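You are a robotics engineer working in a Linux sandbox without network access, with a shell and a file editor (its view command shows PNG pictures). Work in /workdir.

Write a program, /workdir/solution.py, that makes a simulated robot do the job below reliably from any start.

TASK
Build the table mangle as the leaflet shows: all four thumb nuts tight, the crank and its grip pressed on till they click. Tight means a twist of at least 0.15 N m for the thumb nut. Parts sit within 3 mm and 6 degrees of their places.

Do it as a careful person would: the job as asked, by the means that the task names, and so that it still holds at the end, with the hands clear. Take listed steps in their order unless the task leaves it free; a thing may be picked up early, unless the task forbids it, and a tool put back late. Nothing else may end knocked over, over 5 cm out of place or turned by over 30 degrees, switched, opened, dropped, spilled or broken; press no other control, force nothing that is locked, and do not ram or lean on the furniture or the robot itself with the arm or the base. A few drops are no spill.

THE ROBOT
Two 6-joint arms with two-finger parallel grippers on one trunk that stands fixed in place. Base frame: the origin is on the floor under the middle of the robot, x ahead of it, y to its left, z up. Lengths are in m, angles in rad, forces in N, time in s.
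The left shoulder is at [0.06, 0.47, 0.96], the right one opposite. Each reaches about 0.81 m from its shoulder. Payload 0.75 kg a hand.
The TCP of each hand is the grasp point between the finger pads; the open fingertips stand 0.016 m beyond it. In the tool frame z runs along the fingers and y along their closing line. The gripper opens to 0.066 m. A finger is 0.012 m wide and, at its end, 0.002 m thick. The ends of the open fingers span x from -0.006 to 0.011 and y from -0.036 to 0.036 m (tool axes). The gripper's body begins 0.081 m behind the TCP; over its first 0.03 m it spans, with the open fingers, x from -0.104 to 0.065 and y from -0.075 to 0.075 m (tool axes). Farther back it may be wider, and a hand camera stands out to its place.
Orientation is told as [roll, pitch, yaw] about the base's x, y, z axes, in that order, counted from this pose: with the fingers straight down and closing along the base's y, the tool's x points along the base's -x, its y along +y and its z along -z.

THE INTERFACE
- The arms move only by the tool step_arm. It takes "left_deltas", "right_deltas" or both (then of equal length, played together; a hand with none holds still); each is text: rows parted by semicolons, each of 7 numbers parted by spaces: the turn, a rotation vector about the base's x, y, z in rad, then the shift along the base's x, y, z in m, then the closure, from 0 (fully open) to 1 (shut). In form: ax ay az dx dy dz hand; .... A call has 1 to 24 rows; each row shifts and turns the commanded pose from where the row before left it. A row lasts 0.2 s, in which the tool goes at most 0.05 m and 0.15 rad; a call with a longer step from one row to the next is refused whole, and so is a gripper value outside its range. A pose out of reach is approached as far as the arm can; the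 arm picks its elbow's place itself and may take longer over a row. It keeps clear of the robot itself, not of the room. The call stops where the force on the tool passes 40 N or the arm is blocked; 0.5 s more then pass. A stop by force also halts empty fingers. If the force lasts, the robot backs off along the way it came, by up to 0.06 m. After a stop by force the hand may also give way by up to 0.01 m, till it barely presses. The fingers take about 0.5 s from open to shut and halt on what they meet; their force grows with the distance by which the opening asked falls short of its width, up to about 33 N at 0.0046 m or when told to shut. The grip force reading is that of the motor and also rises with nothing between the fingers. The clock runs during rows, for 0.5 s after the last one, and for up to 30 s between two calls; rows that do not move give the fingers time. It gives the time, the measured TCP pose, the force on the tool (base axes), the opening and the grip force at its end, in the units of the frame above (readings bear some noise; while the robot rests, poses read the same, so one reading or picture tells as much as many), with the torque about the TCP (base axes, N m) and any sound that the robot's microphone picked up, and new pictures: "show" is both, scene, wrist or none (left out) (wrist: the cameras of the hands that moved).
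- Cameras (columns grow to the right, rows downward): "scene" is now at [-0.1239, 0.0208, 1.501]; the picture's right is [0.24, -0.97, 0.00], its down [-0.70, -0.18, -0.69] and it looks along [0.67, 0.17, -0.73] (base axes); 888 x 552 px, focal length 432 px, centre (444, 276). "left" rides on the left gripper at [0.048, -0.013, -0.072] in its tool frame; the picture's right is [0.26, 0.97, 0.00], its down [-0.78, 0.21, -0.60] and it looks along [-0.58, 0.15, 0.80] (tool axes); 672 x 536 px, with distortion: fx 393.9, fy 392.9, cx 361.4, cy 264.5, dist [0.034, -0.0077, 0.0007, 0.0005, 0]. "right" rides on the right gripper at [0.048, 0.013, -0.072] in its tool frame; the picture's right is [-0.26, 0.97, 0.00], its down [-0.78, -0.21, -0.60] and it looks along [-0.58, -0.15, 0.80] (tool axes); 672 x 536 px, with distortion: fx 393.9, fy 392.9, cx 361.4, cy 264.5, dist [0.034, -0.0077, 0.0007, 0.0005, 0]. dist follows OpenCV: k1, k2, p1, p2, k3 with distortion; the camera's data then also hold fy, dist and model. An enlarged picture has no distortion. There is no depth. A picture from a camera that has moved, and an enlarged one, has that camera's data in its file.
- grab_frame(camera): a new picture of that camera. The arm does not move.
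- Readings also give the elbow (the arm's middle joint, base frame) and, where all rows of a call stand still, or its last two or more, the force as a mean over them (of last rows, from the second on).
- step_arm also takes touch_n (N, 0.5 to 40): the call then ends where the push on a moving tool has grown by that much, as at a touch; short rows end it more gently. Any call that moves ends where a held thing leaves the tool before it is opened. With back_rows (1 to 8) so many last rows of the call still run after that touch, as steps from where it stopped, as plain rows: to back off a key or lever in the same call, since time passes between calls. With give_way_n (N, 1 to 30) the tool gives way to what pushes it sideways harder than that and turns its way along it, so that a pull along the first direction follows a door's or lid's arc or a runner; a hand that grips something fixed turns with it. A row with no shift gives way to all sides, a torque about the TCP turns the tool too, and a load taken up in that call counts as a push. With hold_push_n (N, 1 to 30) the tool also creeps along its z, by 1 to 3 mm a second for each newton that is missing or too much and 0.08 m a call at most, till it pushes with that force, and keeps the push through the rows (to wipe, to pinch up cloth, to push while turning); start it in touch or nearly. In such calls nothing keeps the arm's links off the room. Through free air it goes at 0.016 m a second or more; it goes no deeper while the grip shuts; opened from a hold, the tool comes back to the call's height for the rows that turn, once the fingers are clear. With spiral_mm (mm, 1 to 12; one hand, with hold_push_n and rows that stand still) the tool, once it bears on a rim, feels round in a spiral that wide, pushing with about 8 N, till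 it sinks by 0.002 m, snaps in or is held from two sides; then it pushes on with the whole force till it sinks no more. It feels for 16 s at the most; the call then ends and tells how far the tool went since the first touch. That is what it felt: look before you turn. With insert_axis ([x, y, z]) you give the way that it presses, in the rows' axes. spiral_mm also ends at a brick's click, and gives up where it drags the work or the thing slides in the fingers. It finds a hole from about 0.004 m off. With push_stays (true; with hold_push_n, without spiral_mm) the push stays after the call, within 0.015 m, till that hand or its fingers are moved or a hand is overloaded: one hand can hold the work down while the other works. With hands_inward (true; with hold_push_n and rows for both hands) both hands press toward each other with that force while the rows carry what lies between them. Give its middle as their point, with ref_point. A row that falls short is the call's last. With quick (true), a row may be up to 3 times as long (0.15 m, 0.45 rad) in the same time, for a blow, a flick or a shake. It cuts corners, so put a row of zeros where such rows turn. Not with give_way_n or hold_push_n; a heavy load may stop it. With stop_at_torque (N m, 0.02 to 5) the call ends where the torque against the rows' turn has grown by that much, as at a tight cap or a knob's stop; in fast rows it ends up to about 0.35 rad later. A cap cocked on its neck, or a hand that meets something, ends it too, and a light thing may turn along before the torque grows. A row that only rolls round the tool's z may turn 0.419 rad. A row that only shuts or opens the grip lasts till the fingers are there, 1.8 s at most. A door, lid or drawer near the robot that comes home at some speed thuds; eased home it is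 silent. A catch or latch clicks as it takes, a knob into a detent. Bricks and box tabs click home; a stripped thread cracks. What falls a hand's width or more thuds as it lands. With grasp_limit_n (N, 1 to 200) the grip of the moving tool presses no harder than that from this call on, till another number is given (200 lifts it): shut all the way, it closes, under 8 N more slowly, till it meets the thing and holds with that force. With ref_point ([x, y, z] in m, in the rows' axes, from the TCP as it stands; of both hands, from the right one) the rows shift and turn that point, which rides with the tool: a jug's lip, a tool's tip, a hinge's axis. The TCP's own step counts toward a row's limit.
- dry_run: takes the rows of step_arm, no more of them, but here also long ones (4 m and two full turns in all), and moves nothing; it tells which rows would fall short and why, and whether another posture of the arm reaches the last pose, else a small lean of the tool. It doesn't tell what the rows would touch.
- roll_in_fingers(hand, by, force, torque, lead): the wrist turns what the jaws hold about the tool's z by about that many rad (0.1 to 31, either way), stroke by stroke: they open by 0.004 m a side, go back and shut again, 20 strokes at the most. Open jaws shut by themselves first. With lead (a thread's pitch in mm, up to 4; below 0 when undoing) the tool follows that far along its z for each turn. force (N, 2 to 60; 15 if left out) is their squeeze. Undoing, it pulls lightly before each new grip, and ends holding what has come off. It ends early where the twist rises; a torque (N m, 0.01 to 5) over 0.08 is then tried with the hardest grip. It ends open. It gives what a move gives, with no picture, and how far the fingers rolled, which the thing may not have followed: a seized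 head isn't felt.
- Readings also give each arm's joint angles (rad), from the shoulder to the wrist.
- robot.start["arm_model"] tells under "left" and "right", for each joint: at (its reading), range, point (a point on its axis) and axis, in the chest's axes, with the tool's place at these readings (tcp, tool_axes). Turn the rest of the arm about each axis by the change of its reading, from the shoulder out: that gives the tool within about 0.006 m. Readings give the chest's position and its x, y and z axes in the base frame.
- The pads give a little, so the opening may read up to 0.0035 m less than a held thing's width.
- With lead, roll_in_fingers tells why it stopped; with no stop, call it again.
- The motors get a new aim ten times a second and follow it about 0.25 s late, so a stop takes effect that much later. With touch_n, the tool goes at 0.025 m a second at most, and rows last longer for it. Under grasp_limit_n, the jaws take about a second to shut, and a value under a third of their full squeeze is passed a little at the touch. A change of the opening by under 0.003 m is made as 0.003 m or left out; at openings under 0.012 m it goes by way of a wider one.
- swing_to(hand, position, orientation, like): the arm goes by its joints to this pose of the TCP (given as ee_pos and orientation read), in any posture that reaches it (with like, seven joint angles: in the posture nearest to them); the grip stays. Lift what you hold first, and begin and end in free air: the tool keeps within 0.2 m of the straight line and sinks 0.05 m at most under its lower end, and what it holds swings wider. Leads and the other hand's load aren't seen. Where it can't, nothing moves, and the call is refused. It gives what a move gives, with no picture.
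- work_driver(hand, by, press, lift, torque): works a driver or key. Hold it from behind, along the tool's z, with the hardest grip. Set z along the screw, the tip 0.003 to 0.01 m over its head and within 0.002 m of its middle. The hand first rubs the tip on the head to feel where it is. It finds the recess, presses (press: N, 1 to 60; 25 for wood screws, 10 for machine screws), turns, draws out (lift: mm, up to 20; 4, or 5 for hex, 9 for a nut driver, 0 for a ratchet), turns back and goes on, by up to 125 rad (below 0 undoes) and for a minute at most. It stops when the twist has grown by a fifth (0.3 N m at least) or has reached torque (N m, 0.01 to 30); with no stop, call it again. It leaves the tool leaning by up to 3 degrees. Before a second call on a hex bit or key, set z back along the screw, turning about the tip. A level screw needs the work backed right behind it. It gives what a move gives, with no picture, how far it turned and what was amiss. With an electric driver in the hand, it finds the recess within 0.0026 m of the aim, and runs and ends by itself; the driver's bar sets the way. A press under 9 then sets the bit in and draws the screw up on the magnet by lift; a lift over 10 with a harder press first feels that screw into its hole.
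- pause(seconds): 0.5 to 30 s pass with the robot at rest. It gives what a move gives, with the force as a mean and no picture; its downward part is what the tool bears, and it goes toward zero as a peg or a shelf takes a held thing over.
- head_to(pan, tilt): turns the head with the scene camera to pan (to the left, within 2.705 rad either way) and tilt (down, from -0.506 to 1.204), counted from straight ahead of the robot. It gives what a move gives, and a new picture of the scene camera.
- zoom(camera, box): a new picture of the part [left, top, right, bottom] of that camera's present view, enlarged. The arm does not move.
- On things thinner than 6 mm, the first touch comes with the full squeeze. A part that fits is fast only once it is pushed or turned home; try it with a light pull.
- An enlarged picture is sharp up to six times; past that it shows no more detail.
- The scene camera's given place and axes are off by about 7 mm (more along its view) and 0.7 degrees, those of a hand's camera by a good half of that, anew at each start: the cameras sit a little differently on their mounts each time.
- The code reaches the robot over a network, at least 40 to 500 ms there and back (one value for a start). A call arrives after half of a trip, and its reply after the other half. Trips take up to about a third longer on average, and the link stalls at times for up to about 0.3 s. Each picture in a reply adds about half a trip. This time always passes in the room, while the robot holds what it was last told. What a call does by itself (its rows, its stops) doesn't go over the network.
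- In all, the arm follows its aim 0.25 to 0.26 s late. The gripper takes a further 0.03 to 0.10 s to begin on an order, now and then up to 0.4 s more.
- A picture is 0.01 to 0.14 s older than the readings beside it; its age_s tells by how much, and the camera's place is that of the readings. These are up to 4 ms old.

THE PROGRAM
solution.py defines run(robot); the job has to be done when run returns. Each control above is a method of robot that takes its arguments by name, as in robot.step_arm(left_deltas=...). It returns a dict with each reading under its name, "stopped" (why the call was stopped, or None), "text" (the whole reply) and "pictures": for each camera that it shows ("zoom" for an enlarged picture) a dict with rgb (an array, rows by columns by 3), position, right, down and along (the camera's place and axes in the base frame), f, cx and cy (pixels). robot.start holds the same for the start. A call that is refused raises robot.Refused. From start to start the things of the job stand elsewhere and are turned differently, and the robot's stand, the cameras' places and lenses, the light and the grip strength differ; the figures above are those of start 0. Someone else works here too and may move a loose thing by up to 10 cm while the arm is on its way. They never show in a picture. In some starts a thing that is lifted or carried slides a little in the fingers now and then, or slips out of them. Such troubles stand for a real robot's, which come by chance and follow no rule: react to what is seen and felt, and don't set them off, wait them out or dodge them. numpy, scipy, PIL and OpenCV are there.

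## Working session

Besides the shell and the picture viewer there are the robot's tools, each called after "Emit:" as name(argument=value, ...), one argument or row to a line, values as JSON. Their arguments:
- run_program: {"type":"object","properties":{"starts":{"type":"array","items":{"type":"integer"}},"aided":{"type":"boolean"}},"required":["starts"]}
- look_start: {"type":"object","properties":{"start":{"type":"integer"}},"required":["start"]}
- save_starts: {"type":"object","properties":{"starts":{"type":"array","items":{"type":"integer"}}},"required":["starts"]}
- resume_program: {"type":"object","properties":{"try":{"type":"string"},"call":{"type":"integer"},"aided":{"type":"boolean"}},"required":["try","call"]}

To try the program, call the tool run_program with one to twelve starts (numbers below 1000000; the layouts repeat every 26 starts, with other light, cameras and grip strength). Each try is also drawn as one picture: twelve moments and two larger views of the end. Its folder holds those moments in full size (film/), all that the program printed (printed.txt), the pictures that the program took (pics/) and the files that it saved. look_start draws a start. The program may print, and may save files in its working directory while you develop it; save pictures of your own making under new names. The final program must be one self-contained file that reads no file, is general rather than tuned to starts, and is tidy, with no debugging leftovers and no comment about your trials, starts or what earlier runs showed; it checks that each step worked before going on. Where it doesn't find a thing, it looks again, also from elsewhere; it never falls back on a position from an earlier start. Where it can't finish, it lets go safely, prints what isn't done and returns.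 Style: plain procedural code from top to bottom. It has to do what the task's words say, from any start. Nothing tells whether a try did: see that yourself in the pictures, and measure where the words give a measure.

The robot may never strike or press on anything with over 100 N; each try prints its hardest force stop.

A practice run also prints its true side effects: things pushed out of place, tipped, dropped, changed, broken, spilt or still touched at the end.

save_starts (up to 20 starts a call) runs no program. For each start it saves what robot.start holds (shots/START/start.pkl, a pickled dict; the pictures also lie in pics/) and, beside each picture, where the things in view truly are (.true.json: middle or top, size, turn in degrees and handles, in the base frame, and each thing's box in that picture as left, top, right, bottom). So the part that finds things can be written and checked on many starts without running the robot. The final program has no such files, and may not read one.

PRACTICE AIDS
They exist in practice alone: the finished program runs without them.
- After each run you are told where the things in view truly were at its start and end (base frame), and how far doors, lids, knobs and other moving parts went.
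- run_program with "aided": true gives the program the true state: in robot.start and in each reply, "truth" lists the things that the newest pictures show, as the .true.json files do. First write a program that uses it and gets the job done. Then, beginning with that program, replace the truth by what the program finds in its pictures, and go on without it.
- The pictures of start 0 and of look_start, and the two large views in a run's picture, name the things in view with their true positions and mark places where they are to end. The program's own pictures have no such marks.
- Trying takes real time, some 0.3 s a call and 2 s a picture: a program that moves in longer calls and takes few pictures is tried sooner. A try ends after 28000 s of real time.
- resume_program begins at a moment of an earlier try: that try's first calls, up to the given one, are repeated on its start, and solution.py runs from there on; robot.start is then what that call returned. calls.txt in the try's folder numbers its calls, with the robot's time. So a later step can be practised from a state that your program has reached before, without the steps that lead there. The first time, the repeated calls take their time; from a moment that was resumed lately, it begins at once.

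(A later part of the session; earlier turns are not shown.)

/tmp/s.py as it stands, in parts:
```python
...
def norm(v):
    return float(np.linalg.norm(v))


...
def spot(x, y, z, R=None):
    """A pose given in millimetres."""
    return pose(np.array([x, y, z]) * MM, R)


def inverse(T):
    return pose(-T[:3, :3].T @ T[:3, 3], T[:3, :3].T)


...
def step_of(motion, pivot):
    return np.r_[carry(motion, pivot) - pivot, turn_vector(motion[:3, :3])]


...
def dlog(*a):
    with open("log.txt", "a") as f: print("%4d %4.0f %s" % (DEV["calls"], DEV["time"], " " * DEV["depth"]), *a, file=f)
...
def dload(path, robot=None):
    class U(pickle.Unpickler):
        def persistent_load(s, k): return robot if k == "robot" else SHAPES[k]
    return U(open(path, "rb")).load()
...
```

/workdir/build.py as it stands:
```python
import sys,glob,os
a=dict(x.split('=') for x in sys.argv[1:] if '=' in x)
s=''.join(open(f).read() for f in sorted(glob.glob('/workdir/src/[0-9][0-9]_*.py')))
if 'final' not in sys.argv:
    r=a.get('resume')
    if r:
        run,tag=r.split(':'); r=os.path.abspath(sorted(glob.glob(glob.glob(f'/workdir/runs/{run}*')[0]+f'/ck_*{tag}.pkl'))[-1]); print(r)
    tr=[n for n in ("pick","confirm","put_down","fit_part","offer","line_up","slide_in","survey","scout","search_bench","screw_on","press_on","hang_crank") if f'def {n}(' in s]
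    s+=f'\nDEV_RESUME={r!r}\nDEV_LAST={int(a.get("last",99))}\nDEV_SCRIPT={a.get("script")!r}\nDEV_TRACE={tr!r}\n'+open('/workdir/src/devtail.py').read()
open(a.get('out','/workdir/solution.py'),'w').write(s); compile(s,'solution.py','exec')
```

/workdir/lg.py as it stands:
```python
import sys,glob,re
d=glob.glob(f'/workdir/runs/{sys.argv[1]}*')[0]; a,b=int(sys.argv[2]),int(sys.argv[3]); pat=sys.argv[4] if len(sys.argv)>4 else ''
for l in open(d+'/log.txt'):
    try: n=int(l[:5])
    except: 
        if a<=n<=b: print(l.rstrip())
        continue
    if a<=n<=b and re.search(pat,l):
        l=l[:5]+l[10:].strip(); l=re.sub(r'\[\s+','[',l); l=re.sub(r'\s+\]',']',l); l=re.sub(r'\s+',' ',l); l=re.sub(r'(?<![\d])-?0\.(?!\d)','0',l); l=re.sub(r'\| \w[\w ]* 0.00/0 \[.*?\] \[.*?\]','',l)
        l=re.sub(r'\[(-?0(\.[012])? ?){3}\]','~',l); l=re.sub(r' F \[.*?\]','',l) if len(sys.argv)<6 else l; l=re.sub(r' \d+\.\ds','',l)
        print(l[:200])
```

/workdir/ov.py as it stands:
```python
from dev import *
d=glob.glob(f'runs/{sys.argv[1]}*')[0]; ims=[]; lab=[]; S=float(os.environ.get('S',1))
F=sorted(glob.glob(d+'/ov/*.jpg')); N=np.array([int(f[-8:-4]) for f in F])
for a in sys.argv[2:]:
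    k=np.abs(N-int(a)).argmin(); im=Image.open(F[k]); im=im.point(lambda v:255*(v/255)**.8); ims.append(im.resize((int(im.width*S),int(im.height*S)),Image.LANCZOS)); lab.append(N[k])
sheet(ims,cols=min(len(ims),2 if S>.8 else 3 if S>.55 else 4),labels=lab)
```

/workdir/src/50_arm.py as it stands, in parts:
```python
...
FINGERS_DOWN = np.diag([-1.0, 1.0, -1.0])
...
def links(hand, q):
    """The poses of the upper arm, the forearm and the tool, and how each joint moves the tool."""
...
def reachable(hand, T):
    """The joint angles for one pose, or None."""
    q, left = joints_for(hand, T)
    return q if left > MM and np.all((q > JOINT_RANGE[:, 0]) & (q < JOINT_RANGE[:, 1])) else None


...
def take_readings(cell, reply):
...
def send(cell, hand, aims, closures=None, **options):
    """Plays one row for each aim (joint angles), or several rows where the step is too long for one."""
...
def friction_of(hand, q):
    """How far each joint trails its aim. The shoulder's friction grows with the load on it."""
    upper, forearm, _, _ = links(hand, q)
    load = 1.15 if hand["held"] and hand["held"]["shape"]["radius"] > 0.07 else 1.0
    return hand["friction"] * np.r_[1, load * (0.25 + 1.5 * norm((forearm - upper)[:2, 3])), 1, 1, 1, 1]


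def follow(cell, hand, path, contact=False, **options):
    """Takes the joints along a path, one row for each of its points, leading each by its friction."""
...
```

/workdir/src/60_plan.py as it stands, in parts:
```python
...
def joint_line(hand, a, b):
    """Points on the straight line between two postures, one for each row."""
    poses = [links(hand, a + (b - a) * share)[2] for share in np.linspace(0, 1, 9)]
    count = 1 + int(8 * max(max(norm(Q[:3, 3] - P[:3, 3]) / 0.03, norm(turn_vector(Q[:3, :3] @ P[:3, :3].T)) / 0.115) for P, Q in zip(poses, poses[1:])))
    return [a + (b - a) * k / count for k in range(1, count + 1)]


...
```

```bash
cd /workdir && grep -h "seated" runs/016_start*/log.txt | uniq | cut -c1-120; python lg.py 016_start4 478 525 ; S=.7 python ov.py 016_start4 929 486 495 600 612 909
```

```text
  83  162   seated True [ 0.2 -0.3 16.1] [ 0.6 -0.1 -0.3] seat [ 0.   0.  16.2] [0. 0. 0.]
 117  221   seated True [  0.2 -95.1  16.8] [ 0.1 -0.2 -0.1] seat [  0.  -95.   16.2] [0. 0. 0.]
 169  297   seated True [ 0.2 94.8 16.4] [-0.1 -0.1  0.3] seat [ 0.  95.  16.2] [0. 0. 0.]
 200  355   seated True [ -0.1 -95.3  53.8] [ 0.2 -0.4  0.2] seat [  0.4 -95.2  52.9] [ 0.1 -0.2 -0.2]
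 234  413   seated True [ 0.6 95.  53.2] [ 0.1 -0.   0.3] seat [ 0.3 94.9 52.2] [-0.2 -0.   0.1]
 295  494   seated True [ 0.2 -0.4 76.2] [-0.1  0.1 -0.2] seat [-0.7  0.1 76.1] [ 0.   0.  -0.2]
 349  563   seated True [ -0.9  -0.  115.9] [-0.2 -0.  -0.3] seat [ -0.5   0.  116.1] [ 0.   0.  -0.2]
 392  636   seated True [ -0.3 -95.1 119.2] [-0.1 -0.6 -0.6] seat [  0.2 -95.3 118.1] [-0.2 -0.3 -0.3]
 428  696   seated True [  0.2  95.1 118. ] [-0.1  0.3  0. ] seat [  0.   95.1 117.4] [-0.2 -0.1 -0.1]
 524  867   seated True [  0.1 -94.6 141.7] [-0.  -0.3 -0.2] seat [  0.3 -95.3 140.9] [ 0.1 -0.2 -0.3]
 596 1012   seated False [  0.7  94.9 142.9] [ 0.1 -0.3  0.2] seat [  0.5  94.8 140.4] [-0.1  0.1 -0.1]
 634 1069   seated False [  0.4  94.7 142.7] [ 0.2 -0.1  0.2] seat [  0.3  95.2 140. ] [-0.   0.1  0.1]
 664 1111   seated False [  0.2  95.4 142.9] [ 0.2 -0.2  0.4] seat [  0.2  95.4 140. ] [0.1 0.2 0.2]
 693 1154   seated False [  0.2  94.5 142.6] [ 0.3 -0.1  0.4] seat [  0.2  95.4 139.9] [0.1 0.1 0.2]
 727 1204   seated False [  0.5  95.3 142.6] [0.2 0.3 0.5] seat [ -0.   95.5 139.9] [-0.   0.1  0.2]
 763 1257   seated False [ -0.   94.5 142.4] [ 0.4 -0.3  0.4] seat [  0.1  95.4 139.9] [-0.   0.1  0.1]
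 109  159   seated True [ 0.2 -0.5 16.5] [1.1 0.6 0.4] seat [ 0.   0.  16.2] [0. 0. 0.]
 141  206   seated True [ -0.2 -95.   16. ] [-0.1 -0.2  0. ] seat [  0.  -95.   16.2] [0. 0. 0.]
 182  264   seated True [ 0.  94.6 16. ] [-0.3  0.   0.1] seat [ 0.  95.  16.2] [0. 0. 0.]
 218  326   seated True [ -0.5 -94.8  52.9] [ 0.5  0.1 -0. ] seat [ -0.2 -94.9  52.6] [ 0.1 -0.1 -0. ]
  97  158   seated True [ 0.2 -1.8 17.3] [-0.9 -0.  -0.4] seat [ 0.   0.  16.2] [0. 0. 0.]
 156  233   seated True [ -0.7 -94.8  14.2] [ 0.8  1.1 -0.3] seat [  0.  -95.   16.2] [0. 0. 0.]
 203  292   seated True [ 0.  94.3 16. ] [-0.3 -0.1  0.3] seat [ 0.  95.  16.2] [0. 0. 0.]
 270  383   seated True [  0.6 -95.9  50.8] [ 0.7  1.1 -0.9] seat [  0.5 -95.7  50.5] [ 0.4  1.  -0.8]
 307  440   seated True [-0.5 94.6 52.3] [ 0.3  0.1 -0.4] seat [-0.7 94.6 51.7] [ 0.1  0.  -0.2]
 371  508   seated True [ 0.9  1.7 75.5] [-0.2  0.  -0. ] seat [ 0.5 -0.  76.1] [0.  0.  0.2]
 423  560   seated True [ -0.9   1.7 115.7] [-0.  -0.1 -0. ] seat [ -0.3   0.1 116.1] [ 0.   0.  -0.1]
 456  616   seated True [  0.6 -94.3 118.6] [ 0.   0.3 -0. ] seat [  0.4 -94.8 117.5] [-0.  0.  0.]
 573  756   seated True [ -0.5  95.2 117.4] [-0.3 -0.5 -0. ] seat [  0.2  94.9 117. ] [-0.3 -0.1 -0.3]
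 840 1068   seated True [  1.2 -96.3 142.9] [-0.  -0.2  0.3] seat [  0.7 -95.8 140.6] [ 0.2 -0.3  0.1]
 909 1182   seated True [  0.7  94.3 142.4] [-0.5  0.3 -0.1] seat [ -0.2  94.4 140.1] [-0.2  0.   0.1]
 479 look l [0.3 0.2 0.3] ~ | held 0.65/226 ~ ~ | frame 0.63/253 [0.3 0.1 0.1] ~
 480 move l 6 by [-0.3 -0.2 -29.1] miss [1.4 -0.3 8.] C
 482 look l [-0.9 0.2 0.2] ~ | held 0.64/177 ~ [0.1 1. 0] | frame 0.61/410 ~ ~
 483 move l 3 by [-0.5 0.1 -11.5] miss [1. -0.3 11.2] C
 485 look l [-0.5 0.2 0] ~ | held 0.63/179 ~ [0.2 0.6 0] | frame 0.62/417 ~ ~
 486 move l 3 by [-0.5 0 -14.6] miss [0.5 0 14.2] C
 488 look l ~ ~ | held 0.64/178 ~ [0.2 0.7 0] | frame 0.62/417 ~ ~
 488 slide_in = False
 489 move l 8 by [-0.2 0 37.9] miss [1.1 0.6 1.3]
 490 look l [0.4 -0.1 -0.5] [0.2 0 0.4] | held 0.62/223 ~ ~ | frame 0.66/187 ~ ~
 490 OFFER
 492 look l ~ ~ | held 0.62/221 ~ ~ | frame 0.66/190 ~ ~
 492 LINE_UP
 492 line_up = True
 493 move l 2 by [0.4 -1.7 -9.2] miss [1.3 -0.7 -3.2]
 494 look l ~ ~ | held 0.66/222 ~ ~ | frame 0.66/256 ~ ~
 494 LINE_UP
 499 settle [-1.5 0.8 0.9 -0.1 0.1 0.1] -> 1.1 in 5
 500 look l [0.2 0.4 0.3] ~ | held 0.62/222 ~ ~ | frame 0.66/228 ~ ~
 501 settle [-0.1 -1.4 0 -0.5 0.2 0.1] -> 0.5 in 1
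 502 look l [-0.3 -0.1 -0.1] ~ | held 0.63/222 ~ ~ | frame 0.67/236 ~ ~
 502 line_up = True
 502 offer = True
 502 SLIDE_IN
 503 move l 5 by [0.8 0.4 -10.1] miss [1.5 1. 1.6] C
 505 look l ~ ~ | held 0.63/221 ~ ~ | frame 0.65/258 ~ ~
 506 move l 7 by [-1.6 -0.8 -30.] miss [0.9 -0.5 8.2] C
 508 look l [-0.2 0.4 0.2] ~ | held 0.64/177 ~ [0.1 0.4 0] | frame 0.61/409 ~ ~
 509 move l 3 by [-0.4 0.1 -11.8] miss [0.8 -0.3 11.4] C
 511 look l ~ ~ | held 0.64/174 ~ [0.1 0.3 0] | frame 0.61/411 ~ ~
 512 move l 3 by [-0.4 0.2 -14.8] miss [0.8 -0.2 14.2] C
 514 look l ~ ~ | held 0.61/176 ~ [0.1 0.8 0] | frame 0.61/398 ~ ~
 514 slide_in = False
 515 move l 8 by [-0.2 0 37.8] miss [1. -0.7 1.7]
 516 look l [0.5 0.1 -0.2] [0.2 0 0.4] | held 0.60/222 ~ ~ | frame 0.67/188 ~ ~
 516 OFFER
 518 look l ~ ~ | held 0.64/222 ~ ~ | frame 0.66/200 ~ ~
 518 LINE_UP
 518 line_up = True
 519 move l 2 by [0.1 -0.2 -8.7] miss [-0.3 -1.2 1.5]
 520 look l ~ ~ | held 0.64/222 ~ ~ | frame 0.68/246 ~ ~
 520 LINE_UP
 523 settle [0.4 1. -0.5 0 0.1 0.1] -> 0.4 in 3
 524 look l ~ ~ | held 0.63/222 ~ ~ | frame 0.68/238 ~ ~
 524 line_up = True
 524 offer = True
 524 SLIDE_IN
 525 move l 5 by [0 0.3 -11.2] miss [0.5 1. -1.2] C
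```

View /workdir/pics/m.png

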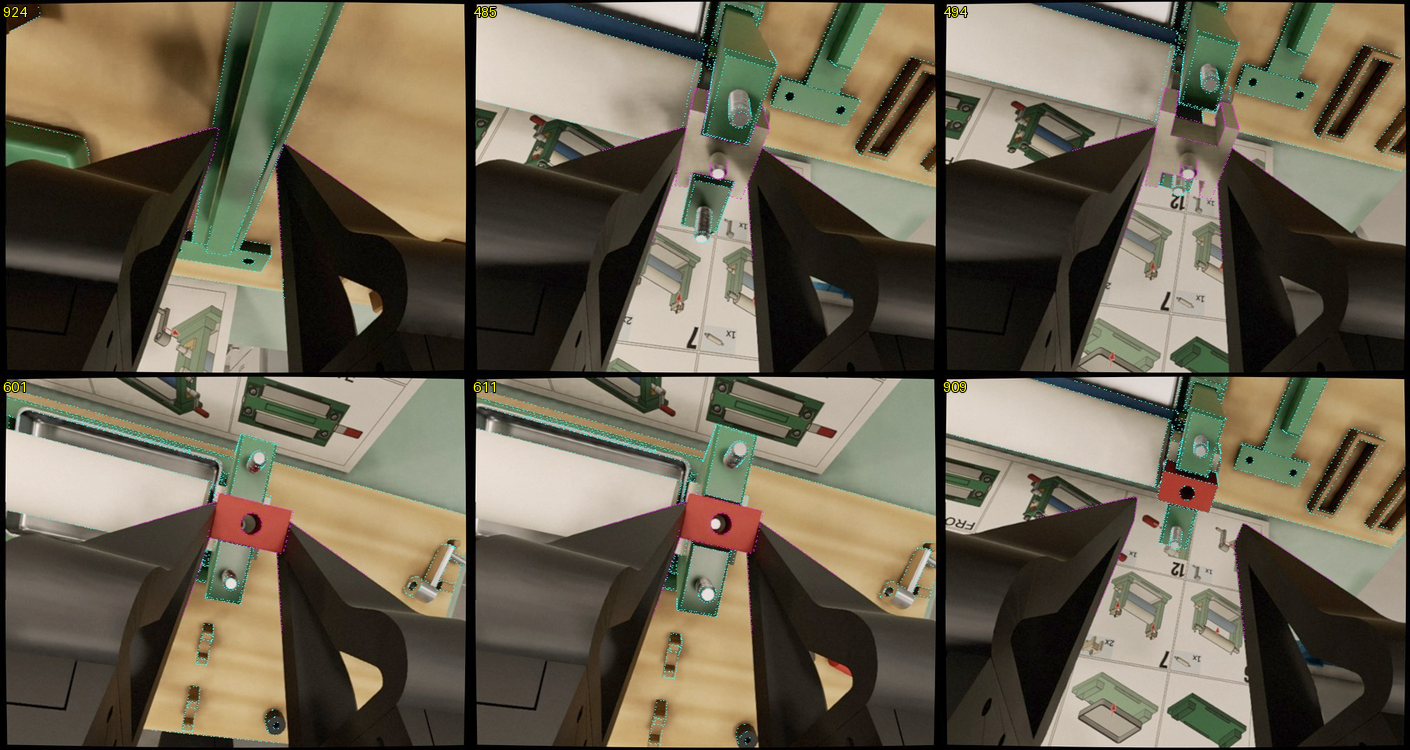

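```bash
cd /workdir && cat > dv.py <<'E'
from dev import *
import time
os.system('python build.py out=/tmp/s.py'); V={}; exec(open('/tmp/s.py').read(),V); globals().update({k:v for k,v in V.items() if k[0]!='_'})
def ck(run,tag): 
    d=glob.glob(f'runs/{run}*')[0]; return d,dload(sorted(glob.glob(d+f'/ck_*{tag}.pkl'))[-1])
def pics(d): return sorted(glob.glob(d+'/pics/*.png'),key=lambda f:int(os.path.basename(f).split('_')[0]))
E
cat > w8.py <<'E'
from dv import *
d,c=ck('016_start2','s01'); cell=c['cell']
P=pics(d); print([os.path.basename(p) for p in P[30:48]]); print(open(P[40][:-4]+'.json').read()[:300])
E
python w8.py; python lg.py 016_start4 335 371 | grep -v LINE_UP | cut -c1-150 | tail -32
```

```text
['070_zoom.png', '073_left.png', '074_zoom.png', '081_left.png', '082_zoom.png', '085_left.png', '086_zoom.png', '089_left.png', '090_zoom.png', '094_left.png', '095_zoom.png', '097_left.png', '098_zoom.png', '103_left.png', '104_zoom.png', '107_left.png', '108_zoom.png', '115_left.png']
{"position": [-0.1303, 0.0172, 1.491], "right": [0.2199, -0.9755, 0.0], "down": [-0.7838, -0.1766, -0.5954], "along": [0.5808, 0.1309, -0.8035], "f": 2624.3, "cx": 594.0, "cy": 486.0, "age_s": 0.115}
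 335 move l 2 by [-0.9 3.8 -10.] miss [-1.1 -0.6 -2.1]
 337 look l [-0.3 0.1 -0.2] ~ | held 0.75/499 ~ ~ | frame 0.60/326 ~ ~ | frame 0.77/373 ~ ~
 337 line_up = True
 338 move l 2 by [1.4 0.7 -6.8] miss [-0.8 1. 0.7]
 340 look l [0 0.1 0.7] ~ | held 0.75/497 ~ ~ | frame 0.62/342 ~ ~ | frame 0.77/372 ~ ~
 345 settle [0.8 -1. -0.4 0.1 -0.2 0.2] -> 1.0 in 5
 347 look l [-0.2 0.1 -0.5] ~ | held 0.76/498 ~ [-0.4 0 0.1] | frame 0.62/355 ~ ~ | frame 0.77/373 ~ ~
 347 line_up = True
 347 offer = True
 347 SLIDE_IN
 348 move l 4 by [0.9 0 -9.3] miss [-1.3 -0.1 1.1] C
 351 look l [0.1 -0.4 -0.1] ~ | held 0.75/487 ~ [0.5 0 -0.1] | frame 0.62/389 ~ ~ | frame 0.78/391 ~ ~
 352 move l 13 by [1.1 0.4 -61.] miss [-1.2 0.1 1.9] C
 355 look l [0.1 0.3 0.1] [0 0.4 0] | held 0.74/434 [-0.8 0 0.5] ~ | frame 0.68/469 [-0.3 0 0.2] ~ | frame 0.74/391 ~ ~
 359 settle [1.2 0.6 -0.6 -0.7 -1. 0.3] -> 0.7 in 4
 361 look l [-0.3 -0.1 -0.2] ~ | held 0.74/440 [0 0 -0.4] ~ | frame 0.71/439 ~ ~ | frame 0.75/385 ~ ~
 361 line_up = True
 362 move l 6 by [0.5 -0.1 -25.6] miss [0.2 1.7 1.4] C
 365 look l [-0.2 -0.5 0.3] ~ | held 0.75/437 [0.3 0 0.2] [-0.3 -0.1 0] | frame 0.75/429 ~ ~ | frame 0.76/410 ~ ~
 365 slide_in = True
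 367 fingers 54.0 -> 54.4 0.0
 368 move l 3 by [-0.1 2.1 11.8] miss [3.5 0 12.1]
 369 move l 3 by [-0.8 6.3 32.4] miss [-1. -1.6 -2.3]
 371 look l [1. 0.4 0.3] ~ | drive rol 0.77/433 [0.3 1.7 -0.6] ~
 371 seated True [0.9 1.7 75.5] ~ seat [0.5 0 76.1] ~
 371 seated True [0.9 1.7 75.5] ~ seat [0.5 0 76.1] ~
 371 fit_part = True
 371 === STEP 6 ('top roller', 0) real 764 cpu 86
 371 plan top roller [-121.9 0 24.5] ~ left cost 0.0 n1 w40 z@pick [0 -2. -10.] z@stop [0 -2. -10.] goal
 371 PICK
```

```bash
cd /workdir && cat > x1.py <<'E'
hand=cell["hands"]["left"]
raised=hand["q"]-[0,.1,0,0,0,0]; follow(cell,hand,joint_line(hand,hand["q"],raised))
q=reachable(hand,spot(0,0,150,FINGERS_DOWN)); follow(cell,hand,joint_line(hand,hand["q"],q))
def series(tag,fn,n):
    L=[]
    for k in range(n+1):
        r=take_readings(cell,fn(k)); L.append(step_of(hand["read"]@inverse(r0),r0[:3,3]))
    D=np.diff(np.array(L),axis=0)*1000; dlog(tag,"rms diff",np.sqrt((D**2).mean(0)).round(2).tolist())
r0=hand["read"]
c="%.4f"%hand["closure"]
st=lambda rows,**k: robot.step_arm(left_deltas=";".join(rows),**k)
for s in (.15,.25,.35,.5,.8,1.5,4):
    n=4 if s<1 else 2
    series("y %.2f"%s,lambda k:st(["0 0 0 0 %.6f 0 "%(s/1000)+c]*n+["0 0 0 0 %.6f 0 "%(-s/1000)+c]*n),10)
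for s in (.3,.6,1,2,5):
    series("rz %.2f"%s,lambda k:st(["0 0 %.6f 0 0 0 "%(s/1000)+c]*4+["0 0 %.6f 0 0 0 "%(-s/1000)+c]*4),10)
series("one y4",lambda k:st(["0 0 0 0 .004 0 "+c,"0 0 0 0 -.004 0 "+c]),10)
series("long y4",lambda k:st(["0 0 0 0 .004 0 "+c,"0 0 0 0 -.004 0 "+c]*8),10)
series("touch y4",lambda k:st(["0 0 0 0 .004 0 "+c,"0 0 0 0 -.004 0 "+c],touch_n=40),10)
E
python build.py script=x1.py resume=013_start4:s00
```

```text
/workdir/runs/013_start4/ck_0024_s00.pkl
```

Emit:
resume_program(
  try="013_start4",
  call=24,
)

```text
start 4: the program ran to its end; ended at 416 s after 167 calls; force stops 0; side effects: none; picture: runs/017_start4/film.png
truly, at the start (base frame, m): drip pan middle [0.518, -0.075, 0.76], turned -90.0 degrees; side frame middle [0.513, 0.405, 0.829], turned -90.0 degrees; lower bearing middle [0.44, 0.431, 0.761], turned 107.0 degrees; upper bearing middle [0.343, 0.422, 0.766], turned 57.0 degrees; rubber buffer middle [0.426, -0.014, 0.759], turned 106.0 degrees; side frame middle [0.513, 0.48, 0.829], turned -90.0 degrees; lower bearing middle [0.285, 0.455, 0.761], turned -3.0 degrees; upper bearing middle [0.401, 0.495, 0.766], turned -171.0 degrees; rubber buffer middle [0.37, -0.204, 0.759], turned 8.0 degrees; drive roller middle [0.317, 0.14, 0.774], turned 0.0 degrees; top roller middle [0.387, 0.15, 0.774], turned 0.0 degrees; top bar middle [0.428, 0.33, 0.763], turned 0.0 degrees; thumb nut middle [0.404, -0.082, 0.757], turned -139.0 degrees; thumb nut middle [0.342, -0.091, 0.757], turned 160.0 degrees; thumb nut middle [0.31, -0.043, 0.757], turned 135.0 degrees; thumb nut middle [0.3, -0.179, 0.757], turned -92.0 degrees
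truly, at the end (base frame, m): drip pan middle [0.518, -0.075, 0.76], turned -90.0 degrees; side frame middle [0.513, 0.405, 0.829], turned -90.0 degrees; lower bearing middle [0.44, 0.431, 0.761], turned 107.0 degrees; upper bearing middle [0.343, 0.422, 0.766], turned 57.0 degrees; rubber buffer middle [0.426, -0.014, 0.759], turned 106.0 degrees; side frame middle [0.513, 0.48, 0.829], turned -90.0 degrees; lower bearing middle [0.285, 0.455, 0.761], turned -3.0 degrees; upper bearing middle [0.401, 0.495, 0.766], turned -171.0 degrees; rubber buffer middle [0.37, -0.204, 0.759], turned 8.0 degrees; drive roller middle [0.317, 0.14, 0.774], turned 0.0 degrees; top roller middle [0.387, 0.15, 0.774], turned 0.0 degrees; top bar middle [0.428, 0.33, 0.763], turned 0.0 degrees; thumb nut middle [0.404, -0.082, 0.757], turned -139.0 degrees; thumb nut middle [0.342, -0.091, 0.757], turned 160.0 degrees; thumb nut middle [0.31, -0.043, 0.757], turned 135.0 degrees; thumb nut middle [0.3, -0.179, 0.757], turned -92.0 degrees
```

```bash
cd /workdir && cat $(ls -d runs/* | tail -1)/log.txt | cut -c1-200
```

```text
  24    0  origin [524.2 146.1 743.1]
  25   82  move l 2 by [ 0.7 -0.3 48.2] miss [ 0.6 -0.4 -4.1] F [16.3, -6.3, 4.0] 
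  26   86  move l 10 by [   4.1 -128.2  -73.2] miss [0.4 2.7 5.2] F [-12.7, 10.1, -3.6] 
  37  109  y 0.15 rms diff [0.21, 0.24, 0.46, 0.57, 0.69, 0.01]
  48  133  y 0.25 rms diff [0.15, 0.15, 0.26, 0.81, 1.07, 0.02]
  59  157  y 0.35 rms diff [0.15, 0.13, 0.27, 0.57, 0.69, 0.01]
  70  181  y 0.50 rms diff [0.22, 0.24, 0.65, 0.88, 1.06, 0.64]
  81  204  y 0.80 rms diff [0.41, 0.34, 0.8, 1.16, 1.47, 0.63]
  92  219  y 1.50 rms diff [0.8, 0.67, 1.58, 1.63, 2.46, 0.89]
 103  234  y 4.00 rms diff [1.01, 0.75, 2.22, 1.37, 2.58, 0.03]
 114  258  rz 0.30 rms diff [0.11, 0.1, 0.17, 1.17, 1.53, 0.03]
 125  282  rz 0.60 rms diff [0.15, 0.2, 0.26, 0.85, 0.53, 1.1]
 136  306  rz 1.00 rms diff [0.09, 0.18, 0.21, 0.85, 0.94, 0.63]
 147  329  rz 2.00 rms diff [0.34, 0.15, 0.44, 1.2, 1.4, 0.02]
 158  353  rz 5.00 rms diff [0.59, 0.55, 1.69, 2.85, 2.62, 4.9]
 169  364  one y4 rms diff [0.48, 0.39, 0.81, 1.4, 1.96, 0.02]
 180  405  long y4 rms diff [0.54, 0.54, 1.29, 1.77, 2.4, 0.46]
 191  416  touch y4 rms diff [0.54, 0.3, 0.92, 1.44, 2.13, 0.03]
 191  416  END real 242 cpu 1
```

```bash
cd /workdir && cat > x1.py <<'E'
hand=cell["hands"]["left"]
raised=hand["q"]-[0,.1,0,0,0,0]; follow(cell,hand,joint_line(hand,hand["q"],raised))
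q=reachable(hand,spot(-60,100,250,FINGERS_DOWN)); follow(cell,hand,joint_line(hand,hand["q"],q))
def series(d,n,N):
    d=np.array(d)*1e-3; a=hand["aim"]+np.sign(d)*friction_of(hand,hand["q"])*3; send(cell,hand,[a]); L=[hand["q"].copy()]
    for k in range(N):
        a=hand["aim"].copy(); send(cell,hand,[a+d*(i+1)/n for i in range(n)]); L.append(hand["q"].copy())
    D=np.diff(np.array(L),axis=0)*1000; A,B=links(hand,L[-1])[2],links(hand,L[-1]+d)[2]
    dlog("dist %.1f rows %d"%(norm(A[:3,3]-B[:3,3])*1000,n),"mean",D.mean(0),"std",D.std(0).round(2).tolist())
for k,(n,s) in enumerate(((1,1),(4,1),(12,1),(24,1),(1,.25),(4,.25),(1,.1))):
    series(np.array([6,4,-8,6,6,6])*s*(-1)**k,n,14)
E
python build.py script=x1.py resume=013_start4:s00
```

```text
/workdir/runs/013_start4/ck_0024_s00.pkl
```

Emit:
resume_program(
  try="013_start4",
  call=24,
)

```text
start 4: the program ran to its end; ended at 278 s after 107 calls; force stops 0; side effects: none; picture: runs/018_start4/film.png
truly, at the start (base frame, m): drip pan middle [0.518, -0.075, 0.76], turned -90.0 degrees; side frame middle [0.513, 0.405, 0.829], turned -90.0 degrees; lower bearing middle [0.44, 0.431, 0.761], turned 107.0 degrees; upper bearing middle [0.343, 0.422, 0.766], turned 57.0 degrees; rubber buffer middle [0.426, -0.014, 0.759], turned 106.0 degrees; side frame middle [0.513, 0.48, 0.829], turned -90.0 degrees; lower bearing middle [0.285, 0.455, 0.761], turned -3.0 degrees; upper bearing middle [0.401, 0.495, 0.766], turned -171.0 degrees; rubber buffer middle [0.37, -0.204, 0.759], turned 8.0 degrees; drive roller middle [0.317, 0.14, 0.774], turned 0.0 degrees; top roller middle [0.387, 0.15, 0.774], turned 0.0 degrees; top bar middle [0.428, 0.33, 0.763], turned 0.0 degrees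; thumb nut middle [0.404, -0.082, 0.757], turned -139.0 degrees; thumb nut middle [0.342, -0.091, 0.757], turned 160.0 degrees; thumb nut middle [0.31, -0.043, 0.757], turned 135.0 degrees; thumb nut middle [0.3, -0.179, 0.757], turned -92.0 degrees
truly, at the end (base frame, m): drip pan middle [0.518, -0.075, 0.76], turned -90.0 degrees; side frame middle [0.513, 0.405, 0.829], turned -90.0 degrees; lower bearing middle [0.44, 0.431, 0.761], turned 107.0 degrees; upper bearing middle [0.343, 0.422, 0.766], turned 57.0 degrees; rubber buffer middle [0.426, -0.014, 0.759], turned 106.0 degrees; side frame middle [0.513, 0.48, 0.829], turned -90.0 degrees; lower bearing middle [0.285, 0.455, 0.761], turned -3.0 degrees; upper bearing middle [0.401, 0.495, 0.766], turned -171.0 degrees; rubber buffer middle [0.37, -0.204, 0.759], turned 8.0 degrees; drive roller middle [0.317, 0.14, 0.774], turned 0.0 degrees; top roller middle [0.387, 0.15, 0.774], turned 0.0 degrees; top bar middle [0.428, 0.33, 0.763], turned 0.0 degrees; thumb nut middle [0.404, -0.082, 0.757], turned -139.0 degrees; thumb nut middle [0.342, -0.091, 0.757], turned 160.0 degrees; thumb nut middle [0.31, -0.043, 0.757], turned 135.0 degrees; thumb nut middle [0.3, -0.179, 0.757], turned -92.0 degrees
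```

```bash
cd /workdir && cat $(ls -d runs/* | tail -1)/log.txt | cut -c1-200
```

```text
  24    0  origin [524.2 146.1 743.1]
  25   82  move l 2 by [ 0.7 -0.3 48.2] miss [ 0.2 -0.3 -2.3] F [0.1, 0.5, -2.7] 
  26   86  move l 10 by [-55.5 -28.3  25. ] miss [ 1.8  1.7 -2.2] F [4.3, -1.6, -1.1] 
  41   97  dist 4.0 rows 1 mean [ 6.1  4.6 -9.1  5.6  7.   6.4] std [1.36, 3.9, 6.3, 2.6, 5.88, 2.5]
  56  117  dist 4.0 rows 4 mean [-6.1 -4.5  8.8 -5.6 -6.8 -5.8] std [1.56, 3.09, 5.34, 2.65, 5.29, 2.43]
  71  159  dist 4.1 rows 12 mean [  5.4   4.8 -10.6   5.9   7.4   5.3] std [1.94, 3.3, 5.71, 3.88, 5.03, 2.07]
  86  236  dist 4.0 rows 24 mean [-8.7 -2.7  2.7 -5.3 -2.2 -8.6] std [2.86, 1.57, 3.88, 3.63, 4.54, 4.17]
 101  247  dist 1.0 rows 1 mean [ 1.5  1.3 -2.3  1.5  1.8  1.3] std [1.27, 2.17, 3.31, 2.85, 3.58, 2.07]
 116  267  dist 1.0 rows 4 mean [-1.2 -0.6  0.1 -2.  -0.2 -1. ] std [1.09, 0.81, 1.44, 3.02, 2.07, 1.11]
 131  278  dist 0.4 rows 1 mean [ 0.6  0.5 -1.1  0.6  0.8  0.6] std [1.15, 0.7, 0.86, 2.45, 1.1, 1.13]
 131  278  END real 150 cpu 2
```

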